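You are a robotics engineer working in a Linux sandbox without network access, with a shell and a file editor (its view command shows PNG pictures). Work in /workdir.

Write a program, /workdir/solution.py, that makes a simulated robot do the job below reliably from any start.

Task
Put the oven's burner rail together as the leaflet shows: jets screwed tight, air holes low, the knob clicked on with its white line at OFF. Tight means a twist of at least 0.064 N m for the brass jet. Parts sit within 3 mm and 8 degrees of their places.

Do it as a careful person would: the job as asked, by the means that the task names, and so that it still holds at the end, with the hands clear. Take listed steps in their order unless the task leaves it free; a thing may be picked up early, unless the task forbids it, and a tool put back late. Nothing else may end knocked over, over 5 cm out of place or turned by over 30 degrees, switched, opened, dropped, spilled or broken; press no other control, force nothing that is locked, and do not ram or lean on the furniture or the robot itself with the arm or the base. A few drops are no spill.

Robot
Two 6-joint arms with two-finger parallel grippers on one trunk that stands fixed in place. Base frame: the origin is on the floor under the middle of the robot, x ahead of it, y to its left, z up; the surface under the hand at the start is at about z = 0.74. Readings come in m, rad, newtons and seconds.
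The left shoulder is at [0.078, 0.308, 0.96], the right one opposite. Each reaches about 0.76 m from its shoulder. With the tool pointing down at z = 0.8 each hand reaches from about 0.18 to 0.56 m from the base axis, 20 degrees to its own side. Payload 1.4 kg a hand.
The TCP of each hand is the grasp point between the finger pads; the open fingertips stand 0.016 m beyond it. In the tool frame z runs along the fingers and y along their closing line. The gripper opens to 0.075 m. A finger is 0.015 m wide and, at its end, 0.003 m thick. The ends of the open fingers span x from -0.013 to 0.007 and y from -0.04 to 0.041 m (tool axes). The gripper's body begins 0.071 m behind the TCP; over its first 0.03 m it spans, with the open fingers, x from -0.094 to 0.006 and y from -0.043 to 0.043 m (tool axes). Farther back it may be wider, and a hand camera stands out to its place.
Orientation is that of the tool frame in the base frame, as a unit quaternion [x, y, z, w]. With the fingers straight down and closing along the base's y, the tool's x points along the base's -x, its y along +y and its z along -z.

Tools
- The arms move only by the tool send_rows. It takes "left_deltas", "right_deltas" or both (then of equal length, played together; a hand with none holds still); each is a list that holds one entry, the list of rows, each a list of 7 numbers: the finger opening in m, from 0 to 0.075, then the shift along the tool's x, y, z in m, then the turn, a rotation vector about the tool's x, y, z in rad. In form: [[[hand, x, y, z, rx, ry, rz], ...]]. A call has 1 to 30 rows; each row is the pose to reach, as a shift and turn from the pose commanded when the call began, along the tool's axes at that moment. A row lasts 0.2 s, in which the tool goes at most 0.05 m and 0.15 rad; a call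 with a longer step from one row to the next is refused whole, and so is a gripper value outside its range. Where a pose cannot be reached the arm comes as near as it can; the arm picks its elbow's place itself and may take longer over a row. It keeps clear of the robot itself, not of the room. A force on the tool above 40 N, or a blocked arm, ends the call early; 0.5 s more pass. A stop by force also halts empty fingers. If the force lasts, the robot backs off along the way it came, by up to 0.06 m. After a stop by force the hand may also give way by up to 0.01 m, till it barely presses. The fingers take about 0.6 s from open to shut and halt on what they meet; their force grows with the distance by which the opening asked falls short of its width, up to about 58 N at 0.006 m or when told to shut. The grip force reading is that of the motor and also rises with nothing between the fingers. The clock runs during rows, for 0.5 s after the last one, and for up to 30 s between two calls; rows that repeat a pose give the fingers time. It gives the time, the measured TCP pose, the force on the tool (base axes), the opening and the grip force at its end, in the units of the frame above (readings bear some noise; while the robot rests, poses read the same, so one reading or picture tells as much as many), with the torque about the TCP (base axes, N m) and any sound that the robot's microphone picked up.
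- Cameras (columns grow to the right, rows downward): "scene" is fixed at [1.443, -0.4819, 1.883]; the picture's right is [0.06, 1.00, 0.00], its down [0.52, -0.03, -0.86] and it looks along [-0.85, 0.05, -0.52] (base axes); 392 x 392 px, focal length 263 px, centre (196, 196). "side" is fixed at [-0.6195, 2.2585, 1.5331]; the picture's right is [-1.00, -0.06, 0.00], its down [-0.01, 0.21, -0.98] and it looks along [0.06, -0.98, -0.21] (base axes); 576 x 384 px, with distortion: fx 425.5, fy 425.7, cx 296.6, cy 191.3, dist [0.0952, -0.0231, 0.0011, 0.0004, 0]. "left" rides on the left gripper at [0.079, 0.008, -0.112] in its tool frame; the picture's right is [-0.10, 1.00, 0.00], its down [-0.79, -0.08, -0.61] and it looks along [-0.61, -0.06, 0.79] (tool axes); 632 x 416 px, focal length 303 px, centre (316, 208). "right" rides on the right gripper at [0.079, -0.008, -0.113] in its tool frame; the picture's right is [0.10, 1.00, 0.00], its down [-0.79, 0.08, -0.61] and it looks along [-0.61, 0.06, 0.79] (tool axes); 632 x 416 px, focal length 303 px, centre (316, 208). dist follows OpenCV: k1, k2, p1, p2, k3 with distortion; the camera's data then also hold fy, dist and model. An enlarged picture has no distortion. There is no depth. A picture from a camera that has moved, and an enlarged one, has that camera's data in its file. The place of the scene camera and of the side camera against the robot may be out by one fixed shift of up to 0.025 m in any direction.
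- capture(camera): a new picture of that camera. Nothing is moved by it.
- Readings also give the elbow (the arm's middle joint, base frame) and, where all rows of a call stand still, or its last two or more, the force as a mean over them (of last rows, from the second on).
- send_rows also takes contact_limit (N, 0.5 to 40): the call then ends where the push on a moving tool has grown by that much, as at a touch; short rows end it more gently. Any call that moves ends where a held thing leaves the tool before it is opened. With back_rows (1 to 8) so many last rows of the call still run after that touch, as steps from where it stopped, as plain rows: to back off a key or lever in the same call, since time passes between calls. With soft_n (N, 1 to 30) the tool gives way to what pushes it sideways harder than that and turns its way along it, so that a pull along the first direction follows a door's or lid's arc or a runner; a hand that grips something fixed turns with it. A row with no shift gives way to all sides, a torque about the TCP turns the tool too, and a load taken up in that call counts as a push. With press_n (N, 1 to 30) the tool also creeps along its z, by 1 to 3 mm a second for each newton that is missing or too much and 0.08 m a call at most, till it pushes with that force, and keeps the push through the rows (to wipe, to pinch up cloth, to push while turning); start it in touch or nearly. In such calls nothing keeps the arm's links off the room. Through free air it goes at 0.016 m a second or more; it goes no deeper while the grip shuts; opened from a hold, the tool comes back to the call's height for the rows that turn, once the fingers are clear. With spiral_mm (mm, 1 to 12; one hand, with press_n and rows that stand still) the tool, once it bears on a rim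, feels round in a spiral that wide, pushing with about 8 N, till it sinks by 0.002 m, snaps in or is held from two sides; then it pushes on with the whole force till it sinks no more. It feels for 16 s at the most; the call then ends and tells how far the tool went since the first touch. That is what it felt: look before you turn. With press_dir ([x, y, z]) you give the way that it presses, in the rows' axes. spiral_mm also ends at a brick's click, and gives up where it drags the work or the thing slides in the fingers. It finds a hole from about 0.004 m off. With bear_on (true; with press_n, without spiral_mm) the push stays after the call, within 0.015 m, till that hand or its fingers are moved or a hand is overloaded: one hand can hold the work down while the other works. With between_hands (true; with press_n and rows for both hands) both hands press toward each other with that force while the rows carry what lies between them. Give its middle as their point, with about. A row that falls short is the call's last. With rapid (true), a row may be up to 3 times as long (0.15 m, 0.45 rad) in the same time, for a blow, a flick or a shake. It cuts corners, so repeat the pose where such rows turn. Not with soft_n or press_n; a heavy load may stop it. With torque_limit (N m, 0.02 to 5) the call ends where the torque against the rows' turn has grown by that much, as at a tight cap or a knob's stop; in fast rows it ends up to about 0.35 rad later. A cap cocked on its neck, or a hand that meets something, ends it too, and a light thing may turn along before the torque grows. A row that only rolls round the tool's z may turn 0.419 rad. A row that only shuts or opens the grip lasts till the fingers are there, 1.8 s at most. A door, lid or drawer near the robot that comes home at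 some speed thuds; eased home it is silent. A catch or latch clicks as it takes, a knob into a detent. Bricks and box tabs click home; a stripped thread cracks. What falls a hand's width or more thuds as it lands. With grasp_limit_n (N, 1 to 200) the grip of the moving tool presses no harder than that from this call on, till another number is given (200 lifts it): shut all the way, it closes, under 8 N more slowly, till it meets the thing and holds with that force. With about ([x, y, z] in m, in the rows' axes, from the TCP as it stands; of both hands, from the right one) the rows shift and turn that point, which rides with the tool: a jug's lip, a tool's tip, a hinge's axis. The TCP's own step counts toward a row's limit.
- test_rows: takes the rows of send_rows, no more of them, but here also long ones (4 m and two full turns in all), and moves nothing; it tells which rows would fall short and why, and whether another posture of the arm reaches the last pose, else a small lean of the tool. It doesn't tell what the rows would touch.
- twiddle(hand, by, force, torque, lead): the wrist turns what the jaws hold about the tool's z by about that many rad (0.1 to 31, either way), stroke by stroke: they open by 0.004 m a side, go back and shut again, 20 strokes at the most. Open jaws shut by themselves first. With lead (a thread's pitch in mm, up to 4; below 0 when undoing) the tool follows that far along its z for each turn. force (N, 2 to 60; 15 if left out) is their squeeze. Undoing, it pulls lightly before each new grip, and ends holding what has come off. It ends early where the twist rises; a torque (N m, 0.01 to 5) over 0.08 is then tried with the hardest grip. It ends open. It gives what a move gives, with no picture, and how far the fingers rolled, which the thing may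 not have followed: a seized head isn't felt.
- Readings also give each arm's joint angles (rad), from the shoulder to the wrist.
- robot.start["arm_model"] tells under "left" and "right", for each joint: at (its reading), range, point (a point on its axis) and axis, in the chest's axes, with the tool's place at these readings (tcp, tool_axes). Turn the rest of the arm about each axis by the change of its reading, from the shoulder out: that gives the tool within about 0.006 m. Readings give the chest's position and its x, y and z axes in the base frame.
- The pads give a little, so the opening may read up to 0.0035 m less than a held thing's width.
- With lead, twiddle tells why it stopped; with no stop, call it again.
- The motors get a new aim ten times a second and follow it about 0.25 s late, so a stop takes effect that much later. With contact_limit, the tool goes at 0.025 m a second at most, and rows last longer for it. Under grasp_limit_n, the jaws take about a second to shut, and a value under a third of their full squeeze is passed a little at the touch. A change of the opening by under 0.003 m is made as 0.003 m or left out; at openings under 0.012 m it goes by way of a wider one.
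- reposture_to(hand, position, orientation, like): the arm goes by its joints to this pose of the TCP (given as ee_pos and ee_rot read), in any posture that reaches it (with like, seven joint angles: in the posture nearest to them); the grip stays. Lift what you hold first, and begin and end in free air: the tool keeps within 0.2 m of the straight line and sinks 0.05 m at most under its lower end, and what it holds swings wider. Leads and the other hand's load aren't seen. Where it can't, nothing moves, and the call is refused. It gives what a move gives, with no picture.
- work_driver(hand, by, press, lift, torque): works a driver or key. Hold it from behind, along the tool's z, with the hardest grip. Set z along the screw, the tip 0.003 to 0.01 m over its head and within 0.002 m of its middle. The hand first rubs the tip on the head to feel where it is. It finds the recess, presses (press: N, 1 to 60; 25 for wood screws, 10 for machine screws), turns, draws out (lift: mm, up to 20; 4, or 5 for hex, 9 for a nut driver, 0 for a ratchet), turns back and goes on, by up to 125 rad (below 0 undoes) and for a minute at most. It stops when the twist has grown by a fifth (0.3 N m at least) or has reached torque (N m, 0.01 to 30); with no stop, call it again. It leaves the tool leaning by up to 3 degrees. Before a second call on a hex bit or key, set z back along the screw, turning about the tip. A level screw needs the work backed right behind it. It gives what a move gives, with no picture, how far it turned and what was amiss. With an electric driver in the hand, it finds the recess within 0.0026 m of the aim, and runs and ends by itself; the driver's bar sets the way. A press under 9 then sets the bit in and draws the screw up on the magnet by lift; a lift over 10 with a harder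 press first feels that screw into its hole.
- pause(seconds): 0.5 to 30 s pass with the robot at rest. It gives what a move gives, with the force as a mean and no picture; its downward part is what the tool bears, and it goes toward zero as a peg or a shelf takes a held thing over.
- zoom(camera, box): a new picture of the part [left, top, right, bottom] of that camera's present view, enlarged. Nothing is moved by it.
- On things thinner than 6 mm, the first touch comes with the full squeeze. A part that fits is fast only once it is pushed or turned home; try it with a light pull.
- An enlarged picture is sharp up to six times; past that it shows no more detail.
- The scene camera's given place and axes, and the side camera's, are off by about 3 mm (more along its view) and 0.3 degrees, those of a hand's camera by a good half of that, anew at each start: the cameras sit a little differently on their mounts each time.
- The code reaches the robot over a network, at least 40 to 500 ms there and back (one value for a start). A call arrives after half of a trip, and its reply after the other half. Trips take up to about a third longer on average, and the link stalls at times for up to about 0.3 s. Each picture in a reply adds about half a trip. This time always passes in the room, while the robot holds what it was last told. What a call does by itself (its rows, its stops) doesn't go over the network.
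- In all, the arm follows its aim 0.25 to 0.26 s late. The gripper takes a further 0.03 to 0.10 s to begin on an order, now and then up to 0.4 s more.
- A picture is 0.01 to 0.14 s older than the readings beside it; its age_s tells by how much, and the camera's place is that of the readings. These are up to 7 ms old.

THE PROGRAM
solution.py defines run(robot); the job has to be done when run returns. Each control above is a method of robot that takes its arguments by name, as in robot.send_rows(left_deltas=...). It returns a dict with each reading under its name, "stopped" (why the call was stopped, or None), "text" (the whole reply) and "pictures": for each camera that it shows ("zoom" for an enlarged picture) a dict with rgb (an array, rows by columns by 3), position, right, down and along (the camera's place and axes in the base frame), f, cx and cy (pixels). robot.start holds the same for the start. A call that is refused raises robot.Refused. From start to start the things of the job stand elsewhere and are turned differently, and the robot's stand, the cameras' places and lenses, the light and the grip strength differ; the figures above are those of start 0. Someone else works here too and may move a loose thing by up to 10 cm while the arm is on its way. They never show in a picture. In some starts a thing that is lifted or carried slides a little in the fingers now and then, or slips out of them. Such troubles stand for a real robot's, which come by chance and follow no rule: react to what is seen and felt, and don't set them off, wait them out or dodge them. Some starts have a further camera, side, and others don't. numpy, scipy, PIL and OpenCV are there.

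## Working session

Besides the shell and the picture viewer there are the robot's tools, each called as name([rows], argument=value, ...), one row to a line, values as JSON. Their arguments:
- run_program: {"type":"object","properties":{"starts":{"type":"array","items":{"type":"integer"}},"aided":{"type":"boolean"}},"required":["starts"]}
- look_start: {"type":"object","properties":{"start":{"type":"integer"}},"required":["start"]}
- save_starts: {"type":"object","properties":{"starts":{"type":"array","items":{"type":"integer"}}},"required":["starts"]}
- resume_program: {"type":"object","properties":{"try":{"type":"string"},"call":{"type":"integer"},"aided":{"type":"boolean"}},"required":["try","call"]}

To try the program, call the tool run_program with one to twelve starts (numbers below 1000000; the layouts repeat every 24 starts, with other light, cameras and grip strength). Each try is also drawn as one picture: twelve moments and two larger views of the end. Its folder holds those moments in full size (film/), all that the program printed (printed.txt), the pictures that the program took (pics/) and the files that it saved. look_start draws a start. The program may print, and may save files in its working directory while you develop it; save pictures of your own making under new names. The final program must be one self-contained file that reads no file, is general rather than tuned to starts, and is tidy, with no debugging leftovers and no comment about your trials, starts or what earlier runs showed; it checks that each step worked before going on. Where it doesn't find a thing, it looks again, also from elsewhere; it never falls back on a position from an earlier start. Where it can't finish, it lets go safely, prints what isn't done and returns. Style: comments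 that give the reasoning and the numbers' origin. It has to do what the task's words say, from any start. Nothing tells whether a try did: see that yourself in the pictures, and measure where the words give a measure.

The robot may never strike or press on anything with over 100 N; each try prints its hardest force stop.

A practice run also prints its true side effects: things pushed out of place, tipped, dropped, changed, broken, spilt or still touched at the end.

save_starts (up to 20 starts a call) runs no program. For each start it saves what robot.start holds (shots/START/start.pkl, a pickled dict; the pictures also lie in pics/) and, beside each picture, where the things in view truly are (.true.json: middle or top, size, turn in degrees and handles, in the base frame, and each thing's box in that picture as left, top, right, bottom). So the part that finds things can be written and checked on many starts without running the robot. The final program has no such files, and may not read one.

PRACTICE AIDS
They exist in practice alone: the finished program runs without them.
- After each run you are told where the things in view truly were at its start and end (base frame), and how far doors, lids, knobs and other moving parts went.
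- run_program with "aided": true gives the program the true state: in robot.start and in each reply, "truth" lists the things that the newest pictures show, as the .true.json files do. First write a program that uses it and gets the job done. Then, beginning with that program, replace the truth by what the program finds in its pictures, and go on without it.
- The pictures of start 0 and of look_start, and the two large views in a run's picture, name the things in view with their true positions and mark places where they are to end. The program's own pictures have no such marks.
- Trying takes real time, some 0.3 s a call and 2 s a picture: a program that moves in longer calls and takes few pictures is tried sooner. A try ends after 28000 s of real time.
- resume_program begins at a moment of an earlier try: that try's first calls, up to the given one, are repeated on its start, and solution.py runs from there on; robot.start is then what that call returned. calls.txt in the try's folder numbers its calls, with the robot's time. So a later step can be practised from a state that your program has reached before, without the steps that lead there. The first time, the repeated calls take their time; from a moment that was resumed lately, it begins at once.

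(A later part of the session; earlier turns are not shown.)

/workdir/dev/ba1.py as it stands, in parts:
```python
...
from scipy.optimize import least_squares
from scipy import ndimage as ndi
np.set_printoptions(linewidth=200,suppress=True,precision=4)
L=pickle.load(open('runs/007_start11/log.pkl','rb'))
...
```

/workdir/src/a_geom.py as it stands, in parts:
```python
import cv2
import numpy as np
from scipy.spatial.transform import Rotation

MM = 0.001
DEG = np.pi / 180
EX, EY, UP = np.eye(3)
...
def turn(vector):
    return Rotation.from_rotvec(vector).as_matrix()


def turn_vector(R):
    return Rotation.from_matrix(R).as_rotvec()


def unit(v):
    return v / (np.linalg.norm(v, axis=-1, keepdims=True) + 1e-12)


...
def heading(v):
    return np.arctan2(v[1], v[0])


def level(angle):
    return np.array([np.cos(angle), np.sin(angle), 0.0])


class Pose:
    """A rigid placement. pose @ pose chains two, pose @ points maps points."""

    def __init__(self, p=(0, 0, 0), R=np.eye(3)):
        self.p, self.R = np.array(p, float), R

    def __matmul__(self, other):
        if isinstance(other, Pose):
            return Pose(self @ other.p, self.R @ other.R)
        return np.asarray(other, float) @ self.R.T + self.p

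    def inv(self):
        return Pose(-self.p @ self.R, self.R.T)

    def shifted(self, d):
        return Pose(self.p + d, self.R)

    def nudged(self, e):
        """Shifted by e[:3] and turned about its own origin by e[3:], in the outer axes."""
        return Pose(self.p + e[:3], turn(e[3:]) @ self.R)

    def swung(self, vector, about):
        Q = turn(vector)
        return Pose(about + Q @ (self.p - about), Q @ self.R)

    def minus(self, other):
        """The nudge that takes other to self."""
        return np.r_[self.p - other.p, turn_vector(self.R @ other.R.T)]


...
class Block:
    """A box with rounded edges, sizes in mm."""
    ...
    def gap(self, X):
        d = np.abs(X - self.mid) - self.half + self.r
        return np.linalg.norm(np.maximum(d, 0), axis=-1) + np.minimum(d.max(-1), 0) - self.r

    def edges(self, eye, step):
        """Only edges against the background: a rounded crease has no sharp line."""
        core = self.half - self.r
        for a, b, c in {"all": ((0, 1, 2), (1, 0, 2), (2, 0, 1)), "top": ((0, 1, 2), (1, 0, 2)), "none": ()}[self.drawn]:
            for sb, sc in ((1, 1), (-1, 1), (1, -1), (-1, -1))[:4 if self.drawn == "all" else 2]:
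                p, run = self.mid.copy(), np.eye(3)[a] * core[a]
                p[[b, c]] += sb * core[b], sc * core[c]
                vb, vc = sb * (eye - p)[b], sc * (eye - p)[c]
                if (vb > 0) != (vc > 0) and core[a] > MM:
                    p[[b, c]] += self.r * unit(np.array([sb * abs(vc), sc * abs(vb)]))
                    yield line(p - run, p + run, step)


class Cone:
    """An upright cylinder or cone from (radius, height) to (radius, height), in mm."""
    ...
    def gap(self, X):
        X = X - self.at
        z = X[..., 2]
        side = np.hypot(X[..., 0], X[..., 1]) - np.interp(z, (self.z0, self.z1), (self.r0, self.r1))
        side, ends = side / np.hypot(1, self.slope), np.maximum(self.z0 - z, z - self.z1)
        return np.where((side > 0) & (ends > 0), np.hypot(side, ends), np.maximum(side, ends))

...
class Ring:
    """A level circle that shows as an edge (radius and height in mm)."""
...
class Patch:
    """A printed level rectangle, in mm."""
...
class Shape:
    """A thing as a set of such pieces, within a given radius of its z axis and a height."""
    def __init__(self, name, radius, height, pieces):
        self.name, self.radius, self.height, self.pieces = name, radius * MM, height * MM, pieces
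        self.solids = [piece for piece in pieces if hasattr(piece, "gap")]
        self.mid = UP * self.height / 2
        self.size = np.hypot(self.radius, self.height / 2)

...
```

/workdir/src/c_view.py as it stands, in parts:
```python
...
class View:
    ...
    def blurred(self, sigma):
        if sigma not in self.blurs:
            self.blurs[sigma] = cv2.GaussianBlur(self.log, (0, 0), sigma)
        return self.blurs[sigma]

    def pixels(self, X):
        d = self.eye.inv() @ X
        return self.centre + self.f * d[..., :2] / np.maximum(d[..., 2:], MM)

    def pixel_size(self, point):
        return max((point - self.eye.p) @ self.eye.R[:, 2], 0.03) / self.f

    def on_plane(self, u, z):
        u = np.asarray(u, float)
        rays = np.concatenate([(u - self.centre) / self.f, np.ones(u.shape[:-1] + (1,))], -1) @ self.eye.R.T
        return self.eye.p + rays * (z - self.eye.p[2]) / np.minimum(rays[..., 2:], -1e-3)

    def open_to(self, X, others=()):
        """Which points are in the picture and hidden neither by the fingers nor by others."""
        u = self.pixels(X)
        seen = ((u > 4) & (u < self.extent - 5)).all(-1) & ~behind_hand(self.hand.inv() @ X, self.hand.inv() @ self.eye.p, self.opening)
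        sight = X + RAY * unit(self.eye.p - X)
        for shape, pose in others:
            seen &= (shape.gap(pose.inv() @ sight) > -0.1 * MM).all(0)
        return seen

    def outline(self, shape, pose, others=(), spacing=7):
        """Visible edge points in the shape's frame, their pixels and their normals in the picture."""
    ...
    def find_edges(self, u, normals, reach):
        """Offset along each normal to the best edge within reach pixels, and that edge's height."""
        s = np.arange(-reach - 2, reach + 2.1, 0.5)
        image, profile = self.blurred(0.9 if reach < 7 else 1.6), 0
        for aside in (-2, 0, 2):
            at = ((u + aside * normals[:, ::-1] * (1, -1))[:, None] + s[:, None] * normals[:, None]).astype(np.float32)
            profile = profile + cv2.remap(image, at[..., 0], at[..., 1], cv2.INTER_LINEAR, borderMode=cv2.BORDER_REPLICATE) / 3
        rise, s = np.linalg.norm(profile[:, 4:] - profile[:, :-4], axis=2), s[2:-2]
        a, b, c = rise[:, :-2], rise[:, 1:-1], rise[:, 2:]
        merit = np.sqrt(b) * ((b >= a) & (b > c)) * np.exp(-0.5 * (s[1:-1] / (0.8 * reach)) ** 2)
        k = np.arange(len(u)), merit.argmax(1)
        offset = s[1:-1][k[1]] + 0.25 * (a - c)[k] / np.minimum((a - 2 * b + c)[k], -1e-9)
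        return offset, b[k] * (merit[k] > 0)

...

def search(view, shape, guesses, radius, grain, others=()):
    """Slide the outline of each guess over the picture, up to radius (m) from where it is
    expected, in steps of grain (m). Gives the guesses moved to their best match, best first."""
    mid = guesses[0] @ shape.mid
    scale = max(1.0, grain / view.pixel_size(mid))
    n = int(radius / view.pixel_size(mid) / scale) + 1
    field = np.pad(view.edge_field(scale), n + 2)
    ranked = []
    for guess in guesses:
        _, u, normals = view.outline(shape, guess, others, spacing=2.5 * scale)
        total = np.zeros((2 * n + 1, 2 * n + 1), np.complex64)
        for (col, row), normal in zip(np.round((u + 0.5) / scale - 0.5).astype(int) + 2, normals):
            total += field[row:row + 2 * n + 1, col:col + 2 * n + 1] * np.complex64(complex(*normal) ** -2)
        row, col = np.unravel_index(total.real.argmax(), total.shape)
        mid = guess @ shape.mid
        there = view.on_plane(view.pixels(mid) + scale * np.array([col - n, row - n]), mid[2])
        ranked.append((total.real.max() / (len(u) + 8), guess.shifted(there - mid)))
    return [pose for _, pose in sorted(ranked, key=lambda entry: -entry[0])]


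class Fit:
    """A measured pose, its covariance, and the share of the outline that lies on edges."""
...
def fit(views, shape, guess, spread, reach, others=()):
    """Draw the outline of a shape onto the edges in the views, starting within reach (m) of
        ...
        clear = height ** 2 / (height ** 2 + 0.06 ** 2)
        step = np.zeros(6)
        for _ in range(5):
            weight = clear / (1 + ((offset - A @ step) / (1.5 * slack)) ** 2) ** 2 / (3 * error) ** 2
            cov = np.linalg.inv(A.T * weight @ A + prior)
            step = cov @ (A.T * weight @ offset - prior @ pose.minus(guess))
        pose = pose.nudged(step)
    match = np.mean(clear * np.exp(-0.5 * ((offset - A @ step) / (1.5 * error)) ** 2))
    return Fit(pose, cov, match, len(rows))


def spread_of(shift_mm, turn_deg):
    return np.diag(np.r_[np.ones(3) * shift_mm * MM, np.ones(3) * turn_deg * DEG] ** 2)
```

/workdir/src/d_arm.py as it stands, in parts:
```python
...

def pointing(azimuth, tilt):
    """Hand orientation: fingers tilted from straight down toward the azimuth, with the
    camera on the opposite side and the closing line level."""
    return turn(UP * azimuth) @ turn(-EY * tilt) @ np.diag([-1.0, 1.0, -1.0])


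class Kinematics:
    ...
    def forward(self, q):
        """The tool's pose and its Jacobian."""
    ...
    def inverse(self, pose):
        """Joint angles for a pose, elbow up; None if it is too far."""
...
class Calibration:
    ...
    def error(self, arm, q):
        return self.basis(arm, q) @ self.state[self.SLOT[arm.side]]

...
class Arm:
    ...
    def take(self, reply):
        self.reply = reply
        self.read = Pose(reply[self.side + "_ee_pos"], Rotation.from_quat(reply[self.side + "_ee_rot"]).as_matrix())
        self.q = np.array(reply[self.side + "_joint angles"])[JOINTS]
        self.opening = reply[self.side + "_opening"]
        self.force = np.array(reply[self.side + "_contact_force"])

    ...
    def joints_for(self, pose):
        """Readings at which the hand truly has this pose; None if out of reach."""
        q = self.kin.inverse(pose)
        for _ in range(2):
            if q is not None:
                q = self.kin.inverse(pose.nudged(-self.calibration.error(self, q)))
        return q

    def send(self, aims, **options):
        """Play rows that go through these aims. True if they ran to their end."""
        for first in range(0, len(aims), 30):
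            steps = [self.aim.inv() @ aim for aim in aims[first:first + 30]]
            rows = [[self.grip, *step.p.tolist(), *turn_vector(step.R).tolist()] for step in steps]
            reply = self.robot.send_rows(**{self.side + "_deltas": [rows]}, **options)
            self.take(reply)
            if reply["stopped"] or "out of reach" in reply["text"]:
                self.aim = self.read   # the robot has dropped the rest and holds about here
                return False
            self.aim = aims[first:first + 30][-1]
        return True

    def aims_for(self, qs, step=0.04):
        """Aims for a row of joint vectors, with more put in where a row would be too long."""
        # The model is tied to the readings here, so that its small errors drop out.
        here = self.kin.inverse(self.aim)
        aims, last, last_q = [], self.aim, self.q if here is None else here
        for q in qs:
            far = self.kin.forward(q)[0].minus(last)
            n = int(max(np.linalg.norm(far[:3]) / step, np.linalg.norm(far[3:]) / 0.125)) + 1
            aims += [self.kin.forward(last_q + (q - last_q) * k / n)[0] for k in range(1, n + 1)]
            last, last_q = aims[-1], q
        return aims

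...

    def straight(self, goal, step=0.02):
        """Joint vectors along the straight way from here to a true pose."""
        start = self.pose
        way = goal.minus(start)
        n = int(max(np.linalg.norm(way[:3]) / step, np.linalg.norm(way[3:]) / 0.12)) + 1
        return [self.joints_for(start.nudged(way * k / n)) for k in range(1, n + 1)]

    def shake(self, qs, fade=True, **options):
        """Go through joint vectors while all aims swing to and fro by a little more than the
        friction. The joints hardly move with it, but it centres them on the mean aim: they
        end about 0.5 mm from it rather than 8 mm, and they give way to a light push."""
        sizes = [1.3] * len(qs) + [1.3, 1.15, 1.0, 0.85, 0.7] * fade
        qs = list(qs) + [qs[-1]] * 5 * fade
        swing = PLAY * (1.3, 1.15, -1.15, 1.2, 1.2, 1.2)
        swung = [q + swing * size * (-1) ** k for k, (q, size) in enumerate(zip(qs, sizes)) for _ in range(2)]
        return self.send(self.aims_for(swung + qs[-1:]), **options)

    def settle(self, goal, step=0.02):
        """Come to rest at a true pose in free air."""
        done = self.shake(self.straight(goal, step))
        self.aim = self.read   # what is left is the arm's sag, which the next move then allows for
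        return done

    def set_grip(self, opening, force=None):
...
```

```bash
cd /workdir && python3 - <<'E'
import re
def sub(f,a,b):
    s=open(f).read(); assert a in s,(f,a); open(f,'w').write(s.replace(a,b,1))
g='src/a_geom.py'
sub(g,'''class Pose:''','''def elevation(pose):
    """Angle of a thing's z axis above the level: 90 degrees when it stands upright."""
    return np.arcsin(np.clip(pose.R[2, 2], -1, 1))


class Pose:''')
sub(g,'''    def edges(self, eye, step):
        """Only edges against''','''    def skin(self):
        return self.mid + self.half * np.array(list(itertools.product((-1, 1), repeat=3)))

    def edges(self, eye, step):
        """Only edges against''')
sub(g,'''    def edges(self, eye, step):
        e = eye - self.at''','''    def skin(self):
        shares = np.linspace(0, 1, 2 + int((self.z1 - self.z0) / (15 * MM)))
        return np.array([self.at + level(a) * (self.r0 + s * (self.r1 - self.r0)) + UP * (self.z0 + s * (self.z1 - self.z0))
                         for s in shares for a in np.arange(0, 360, 22.5) * DEG])

    def edges(self, eye, step):
        e = eye - self.at''')
sub(g,'''        self.mid = UP * self.height / 2
''','''        self.skin = np.concatenate([solid.skin() for solid in self.solids])
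        self.mid = UP * self.height / 2
''')
s=open(g).read()
s=s.replace("import cv2\n","import itertools\n\nimport cv2\n").replace("from scipy.spatial","from scipy import ndimage\nfrom scipy.spatial")
s+='''

class Loose(Shape):
    """A loose part. holds: (height on its axis, width, direction of the closing line or None
    for any), in mm. rests: (elevation of its axis, turn about it) in which it can lie, the usual
    first. lean: how far it may lean when let go and still come to stand. Angles in degrees."""

    def __init__(self, name, radius, height, pieces, colour, holds, rests, lean):
        super().__init__(name, radius, height, pieces)
        self.colour, self.rests, self.lean = colour, np.array(rests) * DEG, lean * DEG
        self.holds = [(z * MM, width * MM, across) for z, width, across in holds]
        self.round = all(across is None for _, _, across in holds)

    def resting(self, spot, R):
        """The pose of this orientation with the middle over a spot and the lowest point on it."""
        return Pose(np.r_[spot[:2] - (R @ self.mid)[:2], spot[2] - (self.skin @ R[2]).min()], R)
'''
open(g,'w').write(s)
E
cat > src/b_shapes.py <<'E'


# ---------------------------------------------------------------------------- the things
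# Sizes were measured in the hand cameras' pictures.

TABLE = 0.74

# The rail's frame: x along the bar, y from the valve toward the bar (which is OFF), z = 0 on the table.
STUDS = [np.array([x, 30, 38]) * MM for x in (-85, 0, 85)]   # their feet, on the bar
SHAFT = np.array([42.6, -36, 29.5]) * MM                     # its foot, on the valve block

RAIL = Shape("burner rail", 150, 47, [
    Block((-135, 135), (-65, 65), (0, 9.7), 1.5, "top"),                 # base plate
    Block((-120.2, 120.2), (12.7, 47.1), (10.3, 38.5), 4.3),             # yellow bar
    Block((14, 71), (-64.6, -7.6), (10, 28.9), 0, "none"),               # valve block ...
    Patch((13.7, 71.3), (-64.9, -7.3), 29.2),                            # ... and its white top
    Patch((-110, -10), (-53.1, -17.1), 10.4),                            # label
    Cone((2.9, 29), (2.9, 40), (42.6, -36)), Ring(1.9, 41.8, (42.6, -36)),
    *(piece for x in (-85, 0, 85) for piece in
      (Cone((3.9, 38), (3.9, 46), (x, 30)), Ring(2.9, 47, (x, 30)), Ring(3.9, 38.3, (x, 30))))])
JET = Loose("brass jet", 9, 22, [
    Cone((8.9, 0), (8.95, 16)), Cone((8.95, 16), (3.9, 22)), Ring(8.9, 0), Ring(8.95, 16), Ring(3.9, 22)],
    "brass", [(11, 18, None)], [(0, 0), (90, 0), (-90, 0)], 22)
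LONG_TUBE, SHORT_TUBE = TUBES = [Loose(name + " mixer tube", 12.4, h, [
    Cone((12.35, 0), (12.35, h)), Ring(12.35, 0), Ring(9.4, 0), Ring(12.35, h), Ring(9.4, h)],
    "grey", [(z, 24.7, None) for z in heights], [(90, 0), (0, 0)], 8)
    for name, h, heights in (("long", 75, (55, 38, 20)), ("short", 50, (36, 18)))]
AIR_HOLE = 22 * MM   # above a tube's lower end
LARGE_HEAD, SMALL_HEAD = (Loose(name + " burner head", r, 26, [
    Cone((18, 0), (18, 12)), Cone((r, 12), (r, 22)), Cone((r, 22), (r / 2, 26)), Ring(18, 0), Ring(r, 12), Ring(r, 22)],
    colour, [(16, 2 * r, None)], [(90, 0), (-90, 0), (0, 0), (tipped, 0)], 25)
    for name, r, colour, tipped in (("large", 28, "grey", 40), ("small", 21, "brass", 14)))
KNOB = Loose("gas knob", 17, 26, [
    Cone((16.9, 0), (16.9, 8)), Ring(16.9, 0), Ring(16.9, 8), Block((-6, 6), (-16, 16), (8, 26), 2, "top"),
    Patch((-1.35, 1.35), (2, 14.8), 26.1)],
    "red", [(18, 12, EX), (18, 32, EY), (8, 34, None)],
    [(90, 0), (-31, 0), (-31, 180), (-3, 90), (-3, -90), (-90, 0)], 25)

# The hand, in the tool frame.
PAD = np.array([1.2, 0, 11]) * MM                    # where a part's axis should cross the pads
TIPS = np.array([[7, 0, 16], [-4.5, 0, 16]]) * MM    # the corners of the fingers' ends
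CAMERA = np.array([79, 0, -112]) * MM


def finger_gap(X, opening):
    """Distance of points from the fingers and the gripper's body, roughly."""
    x, y, z = X[..., 0], np.abs(X[..., 1]) - opening / 2, X[..., 2]
    back = 16 * MM - z
    finger = np.max([x - 7 * MM, (-x - 4.5 * MM - 0.92 * back) / 1.36, -x - 94 * MM, -y, y - 3 * MM - 0.3 * back, -back], axis=0)
    body = np.max([x - 9 * MM, -x - 94 * MM, np.abs(X[..., 1]) - 60 * MM, z + 58 * MM], axis=0)
    return np.minimum(finger, body)


def behind_hand(X, eye, opening):
    """Which points the hand hides from its own camera."""
    length = np.linalg.norm(X - eye, axis=-1, keepdims=True)
    steps = np.linspace(0.07, 0.16, 31)[:, None, None]
    return (finger_gap(eye + np.minimum(steps, length - MM) * (X - eye) / length, opening) < 0.4 * MM).any(0)


@functools.lru_cache
def hand_skin(opening_mm):
    """Points on the hand, and the room that each needs: the tips are placed by sight, while an
    error of 3 degrees moves a point the more the farther back it is."""
    points = [(x, side * (opening_mm / 2 + y), 16 - back) for back in (0, 5, 12, 20, 30, 40, 52, 64, 76)
              for x in np.linspace(7, -4.5 - 0.92 * back, 2 + back // 12) for y in (0, 3 + 0.28 * back) for side in (1, -1)]
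    points += [(x, y, z) for x in np.linspace(-94, 7, 8) for y in np.linspace(-45, 45, 7) for z in (-66, -85, -105, -130)
               if z == -66 or x in (-94, 7) or abs(y) == 45]
    around = unit(np.array([v for v in itertools.product((-1, 0, 1), repeat=3) if any(v)]))
    points = np.concatenate([np.array(points) * MM, CAMERA + around * (22, 28, 22) * MM, CAMERA - (0.04, 0, 0) + around * 16 * MM])
    return points, 1.5 * MM + 0.05 * np.hypot(points[:, 0], points[:, 2] - 16 * MM)
E
sed -i 's/^import itertools/import functools\nimport itertools/' src/a_geom.py
python3 - <<'E'
def sub(f,a,b):
    s=open(f).read(); assert a in s,(f,a); open(f,'w').write(s.replace(a,b,1))
f='/workdir/src/c_view.py'
sub(f,'''    def on_plane(self, u, z):
        u = np.asarray(u, float)
        rays = np.concatenate([(u - self.centre) / self.f, np.ones(u.shape[:-1] + (1,))], -1) @ self.eye.R.T
        return''','''    def rays(self, u):
        return np.concatenate([(u - self.centre) / self.f, np.ones(u.shape[:-1] + (1,))], -1) @ self.eye.R.T

    def on_plane(self, u, z):
        rays = self.rays(u)
        return''')
sub(f,'''    def open_to(self, X, others=()):''','''    def sample(self, image, u):
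        u = u.astype(np.float32)
        return cv2.remap(image, u[..., 0], u[..., 1], cv2.INTER_LINEAR, borderMode=cv2.BORDER_REPLICATE)

    def open_to(self, X, others=()):''')
sub(f,'''        for shape, pose in others:
            seen &= (shape.gap(pose.inv() @ sight) > -0.1 * MM).all(0)''','''        for shape, pose in others:
            near = np.linalg.norm(sight - pose @ shape.mid, axis=-1) < shape.size
            hidden = np.zeros(near.shape, bool)
            hidden[near] = shape.gap(pose.inv() @ sight[near]) < -0.1 * MM
            seen &= ~hidden.any(0)''')
sub(f,'''            at = ((u + aside * normals[:, ::-1] * (1, -1))[:, None] + s[:, None] * normals[:, None]).astype(np.float32)
            profile = profile + cv2.remap(image, at[..., 0], at[..., 1], cv2.INTER_LINEAR, borderMode=cv2.BORDER_REPLICATE) / 3
''','''            at = (u + aside * normals[:, ::-1] * (1, -1))[:, None] + s[:, None] * normals[:, None]
            profile = profile + self.sample(image, at) / 3
''')
sub(f,'''def search(view, shape, guesses, radius, grain, others=()):''','''def search(view, shape, guesses, spread, radius, grain, others):''')
sub(f,'''    ranked = []
''','''    ranked, prior = [], np.linalg.inv(spread[:3, :3])
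''')
sub(f,'''        there = view.on_plane(view.pixels(mid) + scale * np.array([col - n, row - n]), mid[2])
''','''        ray = view.rays(view.pixels(mid) + scale * np.array([col - n, row - n]))
        there = view.eye.p + ray * (ray @ prior @ (mid - view.eye.p)) / (ray @ prior @ ray)   # the likeliest point on it
''')
sub(f,'''    return Fit(pose, cov, match, len(rows))
''','''    # A thing of another size fits too, at another distance; so a long way from the guess counts against it.
    way = pose.minus(guess)
    return Fit(pose, cov, match - 0.01 * max(way @ prior @ way - 6, 0), len(rows))


def locate(views, shape, guesses, spread, radius, others=()):
    """The best Fit of a shape within radius (m) of some guesses; the first view leads."""
    grain = max(0.5 * MM, shape.size / 70)
    fits = [fit(views[:1], shape, pose, spread, 3.5 * grain, others)
            for pose in search(views[0], shape, guesses, spread, radius, grain, others)[:3]]
    best = max(fits, key=lambda f: f.match)
    return fit(views, shape, best.pose, spread, 1.5 * MM, others) if shape is RAIL else best
''')
sub(f,'''def spread_of(shift_mm, turn_deg):
    return np.diag(np.r_[np.ones(3) * shift_mm * MM, np.ones(3) * turn_deg * DEG] ** 2)''','''def spread_of(shift_mm, turn_deg, axes=np.eye(3)):
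    """A covariance from standard deviations along and about some axes."""
    Q = np.kron(np.eye(2), axes)
    return Q @ np.diag(np.r_[np.ones(3) * shift_mm * MM, np.ones(3) * turn_deg * DEG] ** 2) @ Q.T


def air_hole_vote(view, shape, pose):
    """Positive if a tube shows an air hole near its z = 0 end, negative near the other, else 0.
    Steel looks the same all along its length, so a hole is what differs from 7.5 mm up and down."""
    eye = pose.inv() @ view.eye.p
    rim = np.array([level(heading(eye) + a) for a in np.arange(-66, 67, 3) * DEG]) * shape.radius
    contrast = []
    for z in (AIR_HOLE, shape.height - AIR_HOLE):
        X = pose @ (rim + UP * (z + np.array([-7.5, 7.5, -1.5, 0, 1.5])[:, None, None] * MM))
        below, above, *hole = view.sample(view.blurred(0.9), view.pixels(X)).mean(-1)
        dark = np.minimum(below, above) - np.mean(hole, axis=0) - np.abs(below - above)
        seen = view.open_to(X.reshape(-1, 3)).reshape(5, -1).all(0)
        contrast.append(ndimage.uniform_filter1d(np.maximum(dark, 0) * seen, 5, mode="constant").max())
    return np.sign(contrast[0] - contrast[1]) * (max(contrast) > 0.2 + 2 * min(contrast))


def colours(view):
    """Masks of a whole picture. Yellowness (log green - log blue) is the same all over the wood,
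    in light and shade: 0.25 above that of the grey gripper. Brass lies 0.4 higher still."""
    log = cv2.GaussianBlur(np.log(view.rgb.astype(np.float32) + 8), (0, 0), 1.0)
    red, yellow, light = log[..., 0] - log[..., 1], log[..., 1] - log[..., 2], log[..., 1]
    u = np.mgrid[2:view.extent[0]:4, 2:view.extent[1]:4].T
    far = view.eye.p + 0.3 * unit(view.rays(u)).reshape(-1, 3)
    hand = behind_hand(view.hand.inv() @ far, view.hand.inv() @ view.eye.p, view.opening).reshape(u.shape[:2])
    hand = cv2.resize(hand.astype(np.uint8), tuple(view.extent)) > 0
    above_grey = yellow - np.median(yellow[hand])
    wood = (above_grey > 0.1) & (above_grey < 0.5) & ~hand
    wood |= not wood.any()
    red, yellow, light = (x - np.median(x[wood]) for x in (red, yellow, light))
    clear = ~ndimage.binary_dilation(hand, iterations=6)
    return {"wood": (np.abs(yellow) < 0.11) & (np.abs(red) < 0.15) & ~hand, "clear": clear,
            "brass": (yellow > 0.22) & (red < 0.45), "red": (red > 0.4) & (yellow < 0.15),
            "grey": (yellow < -0.11) & (red < 0.1) & clear, "black": (yellow < -0.08) & (red < 0.1) & (light < -0.8) & clear}


def silhouette(view, shape, pose, rim):
    """Mask of a thing in a picture, widened by rim (m)."""
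    mask = np.zeros(view.rgb.shape[:2], np.uint8)
    for solid in shape.solids:
        X = pose @ solid.skin()
        if ((view.eye.inv() @ X)[:, 2] > 0.02).all():
            hull = cv2.convexHull(view.pixels(X).astype(np.int32))
            cv2.fillConvexPoly(mask, hull, 1)
            cv2.polylines(mask, [hull], True, 1, 1 + int(2 * rim / view.pixel_size(X.mean(0))))
    return mask > 0''')
f='/workdir/src/d_arm.py'
s=open(f).read()
a=s.index("    def send(self"); b=s.index("    def aims_for")
s=s[:a]+'''    def send(self, aims, **options):
        """Play rows that go through these aims. Gives why they ended early, or None."""
        for first in range(0, len(aims), 30):
            chunk = aims[first:first + 30]
            steps = [self.aim.inv() @ aim for aim in chunk]
            rows = [[self.grip, *step.p.tolist(), *turn_vector(step.R).tolist()] for step in steps]
            reply = self.robot.send_rows(**{self.side + "_deltas": [rows]}, **options)
            self.take(reply)
            self.aim = chunk[-1]
            if reply["stopped"] or "out of reach" in reply["text"]:
                self.aim = self.read   # the robot has dropped the rest and holds about here
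                if not options:
                    raise Mishap(reply["stopped"] or "the arm fell short")
                return reply["stopped"] or "the arm fell short"

'''+s[b:]
s=s.replace('''def pointing(azimuth''','''class Mishap(Exception):
    """A step didn't work out; the job looks again and tries anew."""


def pointing(azimuth''',1)
s=s.replace('''    def straight(self, goal, step=0.02):
        """Joint vectors along the straight way from here to a true pose."""
        start = self.pose
        way = goal.minus(start)
        n = int(max(np.linalg.norm(way[:3]) / step, np.linalg.norm(way[3:]) / 0.12)) + 1
        return [self.joints_for(start.nudged(way * k / n)) for k in range(1, n + 1)]
''','''    def straight(self, goal, step=0.02, start=None):
        """Joint vectors along the straight way to a true pose."""
        start = start or self.pose
        way = goal.minus(start)
        n = int(max(np.linalg.norm(way[:3]) / step, np.linalg.norm(way[3:]) / 0.12)) + 1
        qs = [self.joints_for(start.nudged(way * k / n)) for k in range(1, n + 1)]
        if any(q is None for q in qs):
            raise Mishap("the way is out of reach")
        return qs
''')
s=s.replace('''        sizes = [1.3] * len(qs) + [1.3, 1.15, 1.0, 0.85, 0.7] * fade''','''        sizes = [1.4] * len(qs) + [1.3, 1.15, 1.0, 0.85, 0.7] * fade''')
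s=s.replace('''        done = self.shake(self.straight(goal, step))
        self.aim = self.read   # what is left is the arm's sag, which the next move then allows for
        return done
''','''        self.shake(self.straight(goal, step))
        # Most of what is left is the arm's sag. Counting from nearer the reading allows for it next time.
        self.aim = self.aim.nudged(0.7 * self.read.minus(self.aim))
''')
s=s.replace('''        for _ in range(2):
            if q is not None:
                q = self.kin.inverse(pose.nudged(-self.calibration.error(self, q)))
        return q
''','''        for _ in range(2):
            if q is not None:
                q = self.kin.inverse(pose.nudged(-self.calibration.error(self, q)))
        return q

    def pose_at(self, q):
        return self.kin.forward(q)[0].nudged(self.calibration.error(self, q))
''')
open(f,'w').write(s)
E
cat > src/e_world.py <<'E'


# ---------------------------------------------------------------------------- what is where

class Part:
    def __init__(self, shape, pose):
        self.shape, self.pose = shape, pose
        self.mounted = False
        self.ends_known = shape not in TUBES   # a tube's outline doesn't tell which end has the air holes

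    @property
    def mid(self):
        return self.pose @ self.shape.mid


class World:
    """The rail, the parts, and a map of whatever else stands on the table."""

    CELL = 0.01
    CORNER = np.array([0.0, -0.7, TABLE])
    GRID = CORNER + CELL * np.moveaxis(np.mgrid[:95, :155, :34], 0, -1)

    def __init__(self, calibration):
        self.calibration, self.parts = calibration, []
        self.empty = np.zeros(self.GRID.shape[:3], bool)
        self.clutter = np.ones(self.GRID.shape[:3])   # distance from those other things

    @property
    def rail(self):
        return self.calibration.rail

    def things(self, but=None):
        parts = [(part.shape, part.pose) for part in self.parts if part is not but]
        return parts if self.rail is None or but is RAIL else [(RAIL, self.rail), *parts]

    def floor(self, point):
        """Height of what a part at this place lies on: the table or the rail."""
        column = np.r_[point[:2], TABLE] + UP * np.arange(40)[:, None] * MM
        return column[np.flatnonzero(np.r_[True, RAIL.gap(self.rail.inv() @ column[1:]) <= 0])[-1], 2]

    def carve(self, views):
        """Where a line of sight ends on wood or on a known thing, it has met nothing else.
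        Things stand on the table, so all above such a line is empty as well."""
        low = self.GRID[:, :, :18]
        for view in views:
            masks = colours(view)
            known = np.any([silhouette(view, *thing, 7 * MM) for thing in self.things()], axis=0)
            free = ndimage.binary_erosion(ndimage.binary_opening(~(masks["wood"] | known)) == 0, iterations=4) & masks["clear"]
            col, row = np.moveaxis(np.clip(view.pixels(low), 0, view.extent - 1).astype(int), -1, 0)
            self.empty[:, :, :18] |= free[row, col]
        self.empty = np.logical_or.accumulate(self.empty, axis=2)
        # Nearer than the first wood lies the table's edge, with nothing on it.
        on_table = np.logical_or.accumulate(self.empty[:, :, :1], axis=0)
        solid = ndimage.binary_opening(~self.empty & on_table, np.ones((2, 2, 1)))
        self.clutter = (ndimage.distance_transform_edt(~solid) - 0.5) * self.CELL

    def rooms(self, X, needs):
        """How much more room than they need these points have: from the table, the clutter and each thing."""
        cells = np.clip(np.round((X - self.CORNER) / self.CELL).astype(int), 0, np.array(self.clutter.shape) - 1)
        rooms = [(X[:, 2] - TABLE - needs).min(), (self.clutter[tuple(cells.T)] - needs).min()]
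        for shape, pose in self.things():
            near = (np.linalg.norm(X - pose @ shape.mid, axis=1) < shape.size + 0.04) & (X[:, 2] < pose.p[2] + shape.height + 0.06)
            if near.any():
                rooms.append((shape.gap(pose.inv() @ X[near]) - needs[near]).min())
        return np.array(rooms)

    def hand_rooms(self, hand, opening, load=None):
        points, needs = hand_skin(round(opening / MM))
        if load is not None:
            points, needs = np.r_[points, load], np.r_[needs, np.zeros(len(load))]
        return self.rooms(hand @ points, needs)

    def bare_spots(self, but=None):
        """Points of the table, and how far each is from any thing and from the table's edge."""
        points = self.GRID[::2, ::2, 0].reshape(-1, 3)
        room = ndimage.distance_transform_edt(self.empty[:, :, 0])[::2, ::2].ravel() * self.CELL
        for shape, pose in self.things(but):
            room = np.minimum(room, shape.gap(pose.inv() @ (points + UP * 8 * MM)))
        return points, room
E
cat > src/f_planner.py <<'E'


# ---------------------------------------------------------------------------- choosing poses

AZIMUTHS = np.arange(-180, 180, 15) * DEG
TILTS = np.array([-45, -38, -32, -20, -10, 0, 10, 20, 28, 35, 40, 45, 52, 58]) * DEG
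SPARE = 18 * MM    # the fingers open this much wider than a part
MOVE = 4.0         # the cost of one more pick and place, against 0 to 1 for a cramped pose


def opening_for(width):
    return min(width + SPARE, 0.075)


def tilt_of(hand):
    return np.arctan2(-hand.R[2, 0], -hand.R[2, 2])


class Seat:
    """Where a part belongs on the rail. guide: how far the stud, jet, tube or shaft reaches into it."""

    def __init__(self, name, shape, foot, guide, base=None):
        self.name, self.shape, self.foot, self.guide, self.base = name, shape, foot, guide * MM, base
        self.part = None


class Hold:
    """A part in a hand: its pose in the tool frame, and its width between the fingers."""

    def __init__(self, arm, part, pose, width):
        self.arm, self.part, self.shape, self.pose, self.width = arm, part, part.shape, pose, width

    def key(self):
        """Holds with the same key lead to the same hand poses."""
        axes = self.pose.R[:, 2 if self.shape.round else 1:]
        return (self.arm.side, *np.round(axes.ravel() * 20), *np.round(self.pose.p / (3 * MM)))


class Planner:
    """Finds hand poses that are in reach and clear of everything, and ranks them by a cost."""

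    def __init__(self, world, arms):
        self.world, self.arms = world, arms

    def cost(self, arm, hand, opening, rise=0.0):
        """inf for a pose that can't be taken, or can't be reached from rise (m) above."""
        if arm.kin.leeway(arm.kin.inverse(hand)) < -0.1:
            return np.inf
        q = arm.joints_for(hand)
        leeway = arm.kin.leeway(q)
        if leeway > 0.05 and rise:
            leeway = min(leeway, arm.kin.leeway(arm.joints_for(hand.shifted(UP * rise))) + 0.02)
        if leeway <= 0.05:
            return np.inf
        rooms = self.world.hand_rooms(hand, opening)
        if rooms.min() < 0:
            return np.inf
        # At a tilt of 20 degrees the camera sees under what the hand holds, and still looks down on it.
        return ((np.maximum(1 - rooms / 0.015, 0) ** 2).sum() + max(1 - leeway / 0.25, 0)
                + 0.5 * abs(tilt_of(hand) - 20 * DEG) + 0.1 * abs(q[5]))

    def picks(self, part):
        """(cost, hand pose, Hold) for the ways to pick a part up, cheapest first."""
        shape, pose, best = part.shape, part.pose, {}
        standing, floor = abs(elevation(pose)) > 75 * DEG, (pose @ shape.skin)[:, 2].min()
        for height, width, across in shape.holds:
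            # The closing line is level, and square to the part's axis.
            if standing and across is None:
                azimuths = AZIMUTHS
            elif standing or across is None:
                azimuths = heading(np.cross(pose.R @ across, UP) if standing else pose.R[:, 2]) + np.array([0, np.pi])
            else:
                continue
            for arm, azimuth, tilt in itertools.product(self.arms, azimuths, TILTS):
                R = pointing(azimuth, tilt)
                hand = Pose(pose @ (UP * height) - R @ PAD, R)
                hand = hand.shifted(UP * max(floor + 3.5 * MM - (hand @ TIPS)[:, 2].min(), 0))
                cost = self.cost(arm, hand, opening_for(width), clearing(hand, part))
                hold = Hold(arm, part, hand.inv() @ pose, width)
                cost += 0.5 * (across is None and not shape.round)   # the knob's skirt is a narrow hold
                if cost < best.get(hold.key(), (np.inf,))[0]:
                    best[hold.key()] = cost, hand, hold
        return sorted(best.values(), key=lambda pick: pick[0])

    def mounting(self, hold, seat):
        """(cost, hand pose) of the best way to put a held part on its seat; inf if there is none."""
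        hands = [self.world.rail @ Pose(seat.foot, turn(UP * a)) @ hold.pose.inv() for a in (AZIMUTHS if hold.shape.round else [0])]
        if not -25 * DEG < tilt_of(hands[0]) < 47 * DEG:
            return np.inf, None
        costs = np.array([self.cost(hold.arm, hand, opening_for(hold.width), seat.guide + 0.03) for hand in hands])
        if hold.shape is JET:
            # Screwing needs room to swing the hand about the stud; the more, the fewer strokes.
            runs, _ = ndimage.label(np.isfinite(costs[np.arange(-12, 36) % 24]))
            swing = np.bincount(runs)[runs[12:36]]
            costs = np.where(swing >= 4, costs + 8 / swing, np.inf)
        return costs.min(), hands[costs.argmin()]

    def spots(self, arm, part, seat, near):
        """(cost, point) for roomy places on the table, from where the work can go on."""
        points, room = self.world.bare_spots(part)
        goal = self.world.rail @ seat.foot
        nearest = min(self.arms, key=lambda other: np.linalg.norm(other.kin.base - goal))
        costs = 2 * np.linalg.norm((points - near)[:, :2], axis=1) + np.maximum(1 - (room - part.shape.size) / 0.06, 0)
        for user in (arm, nearest):
            # Between 0.28 and 0.42 m from the shoulder a hand can tilt both ways.
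            costs += 8 * np.maximum(np.abs(np.linalg.norm((points - user.kin.base)[:, :2], axis=1) - 0.35) - 0.07, 0)
        costs[room < part.shape.radius + 0.025] = np.inf
        for _ in range(10):
            k = costs.argmin()
            if np.isfinite(costs[k]):
                yield costs[k], points[k]
            costs[np.linalg.norm(points - points[k], axis=1) < 0.05] = np.inf

    def settings(self, hold, spot):
        """(cost, hand pose, Part as it would then rest) for the ways to set a held part down at a spot."""
        shape, found = hold.shape, []
        for tilt in TILTS:
            raised = elevation(Pose(R=pointing(0, tilt)) @ hold.pose)
            rest = 90 * DEG if raised > 90 * DEG - shape.lean else 0.0
            if rest or abs(raised - 5 * DEG) < 15 * DEG:
                for azimuth in AZIMUTHS:
                    pose = shape.resting(spot, pointing(azimuth, tilt) @ hold.pose.R)
                    hand, axis = pose @ hold.pose.inv(), pose.R[:, 2]
                    if (hand @ TIPS)[:, 2].min() < spot[2] + 2 * MM:
                        hand = hand.shifted(UP * (spot[2] + 2 * MM - (hand @ TIPS)[:, 2].min()))
                    cost = self.cost(hold.arm, hand, opening_for(hold.width), 0.04) + 2 * abs(raised - rest)
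                    if np.isfinite(cost):
                        fallen = turn(np.cross(axis, UP if rest else level(heading(axis)))) @ pose.R
                        found.append((cost + MOVE * (not rest), hand, Part(shape, shape.resting(spot, fallen))))
        return sorted(found, key=lambda setting: setting[0])

    def goes_on(self, part, seat):
        """Whether the next move could mount this part or, if it lies, stand it up."""
        for _, _, hold in self.picks(part):
            if elevation(part.pose) > 75 * DEG:
                if np.isfinite(self.mounting(hold, seat)[0]):
                    return True
            elif any(elevation(then.pose) > 75 * DEG for _, _, then in self.settings(hold, np.r_[part.mid[:2], TABLE])):
                return True
        return False

    def setting(self, hold, seat, near, bound=np.inf, known=None):
        """(cost, hand pose, resting Part) of the best way to set a held part down, if it is below bound."""
        best, known = (bound, None, None), {} if known is None else known
        for spot_cost, spot in self.spots(hold.arm, hold.part, seat, near):
            if MOVE + spot_cost >= best[0]:
                break
            for cost, hand, then in self.settings(hold, spot):
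                cost += MOVE + spot_cost
                if cost >= best[0]:
                    break
                axes = then.pose.R[:, 2 if hold.shape.round else 1:]
                key = (*spot, *np.round(axes.ravel() * 3))
                if key not in known:
                    known[key] = self.goes_on(then, seat)
                cost += 1.5 * MOVE * (not known[key])
                if cost < best[0]:
                    best = cost, hand, then
        return best

    def plan(self, parts, seat):
        """(hand pose, Hold) for picking up the part that is easiest to bring on toward a seat."""
        picks = sorted((pick for part in parts for pick in self.picks(part)), key=lambda pick: pick[0])
        best, chosen, known = np.inf, None, {}
        for direct in (True, False):
            for cost, hand, hold in picks:
                if cost + MOVE * (not direct) < best:
                    self.world.parts.remove(hold.part)
                    cost += (self.mounting(hold, seat) if direct else self.setting(hold, seat, hold.part.mid, best - cost, known))[0]
                    self.world.parts.append(hold.part)
                    if cost < best - 1e-6:
                        best, chosen = cost, (hand, hold)
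        return chosen

    def lookouts(self, point, distance):
        """(arm, hand pose) from which a point shows beside the fingers, from sides 50 degrees apart."""
        for aside in np.array([0, 50, -50, 100, -100]) * DEG:
            for arm in sorted(self.arms, key=lambda arm: np.linalg.norm(arm.kin.base - point)):
                axes = [pointing(heading(point - arm.kin.base) + aside, tilt * DEG) for tilt in (10, 20, 0, 30, -15, 40)]
                hands = (Pose(point - R[:, 2] * distance, R) for R in axes)
                hand = next((h for h in hands if np.isfinite(self.cost(arm, h, 0.075)) and self.world.hand_rooms(h, 0.075).min() > 0.012), None)
                if hand:
                    yield arm, hand
                    break

    def route(self, arm, goal, load=None):
        """Joint vectors to a pose: up, across as low as leaves 15 mm to spare, and down."""
        start, opening, best = arm.pose, max(arm.grip, arm.opening), (-np.inf, None)
        ends = min(self.world.hand_rooms(pose, opening, load).min() for pose in (start, goal))
        for height in np.arange(min(start.p[2], goal.p[2]), TABLE + 0.31, 0.02):
            first, last = raised(arm, start, height), raised(arm, goal, height)
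            try:
                up, down = arm.straight(first, 0.025), arm.straight(goal, 0.025, last)
            except Mishap:
                continue
            qa, qb = up[-1], arm.joints_for(last)
            if qb is None:
                continue
            # Rows of 0.1 rad keep the hand under 0.04 m a row.
            across = list(np.linspace(qa, qb, 2 + int(max(np.abs(qb - qa).max() / 0.11, np.linalg.norm(last.p - first.p) / 0.03))))
            least = [min(self.world.hand_rooms(arm.pose_at(q), opening, load).min() for q in leg) for leg in (across, up + down)]
            spare = min(least[0] - 0.015, least[1] - min(ends, 0.008) + 0.004)
            if spare > best[0]:
                best = spare, up + across + across[-1:] + down
            if spare >= 0:
                break
        if best[0] < -0.015:
            raise Mishap("no clear way for the hand")
        return best[1]


def clearing(hand, part):
    """How far above its hold a hand must be for its fingertips to clear the part."""
    return max((part.pose @ part.shape.skin)[:, 2].max() + 0.012 - (hand @ TIPS)[:, 2].min(), 0.025)


def raised(arm, pose, height):
    """A pose lifted to a height, and drawn toward the shoulder if it is out of reach up there."""
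    if height <= pose.p[2]:
        return pose
    pose = pose.shifted(UP * (height - pose.p[2]))
    inward = level(heading(arm.kin.base - pose.p))
    poses = (pose.shifted(inward * d) for d in (0, 0.01, 0.02, 0.035, 0.05, 0.07, 0.1, -0.02, -0.05))
    return next((p for p in poses if arm.kin.leeway(arm.joints_for(p)) > 0.04), pose)
E
```

```text
(no output)
```

```bash
cd /workdir; ls; ls src dev runs; wc -l src/*.py dev/*.py
```

```text
dev
pics
runs
shots
solution.py
src
start0
dev:
a1.py
a2.py
a3.py
a4.py
ba0.py
ba1.py
base.py
c1.py
c2.py
e1.py
e2.py
e3.py
e4.py
e5.py
e6.py
e7.py
e8.py
k1.py
k2.py
k3.py
kin.py
layouts.py
lib.py
mont.py
rec.py
rep.py
v1.py
v2.py
v3.py

runs:
002_start1
004_start0
005_start0
006_start1
007_start11
008_start12
009_start17
009_start21
009_start5
010_start17
010_start21
010_start5
011_start11
012_start11
013_start11
014_start11
015_start11
016_start11
017_start14
018_start14
019_start14
019_start25
019_start29
019_start35
019_start43

src:
a_geom.py
b_shapes.py
c_view.py
d_arm.py
e_world.py
f_planner.py
   195 src/a_geom.py
    71 src/b_shapes.py
   208 src/c_view.py
   243 src/d_arm.py
    79 src/e_world.py
   224 src/f_planner.py
    17 dev/a1.py
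    27 dev/a2.py
    10 dev/a3.py
    26 dev/a4.py
    24 dev/ba0.py
    49 dev/ba1.py
    52 dev/base.py
    20 dev/c1.py
    19 dev/c2.py
    18 dev/e1.py
    33 dev/e2.py
    45 dev/e3.py
    45 dev/e4.py
    84 dev/e5.py
    91 dev/e6.py
   101 dev/e7.py
    20 dev/e8.py
    11 dev/k1.py
    19 dev/k2.py
    15 dev/k3.py
    44 dev/kin.py
    14 dev/layouts.py
    65 dev/lib.py
    15 dev/mont.py
    26 dev/rec.py
    10 dev/rep.py
    13 dev/v1.py
     9 dev/v2.py
    13 dev/v3.py
  1955 total
```

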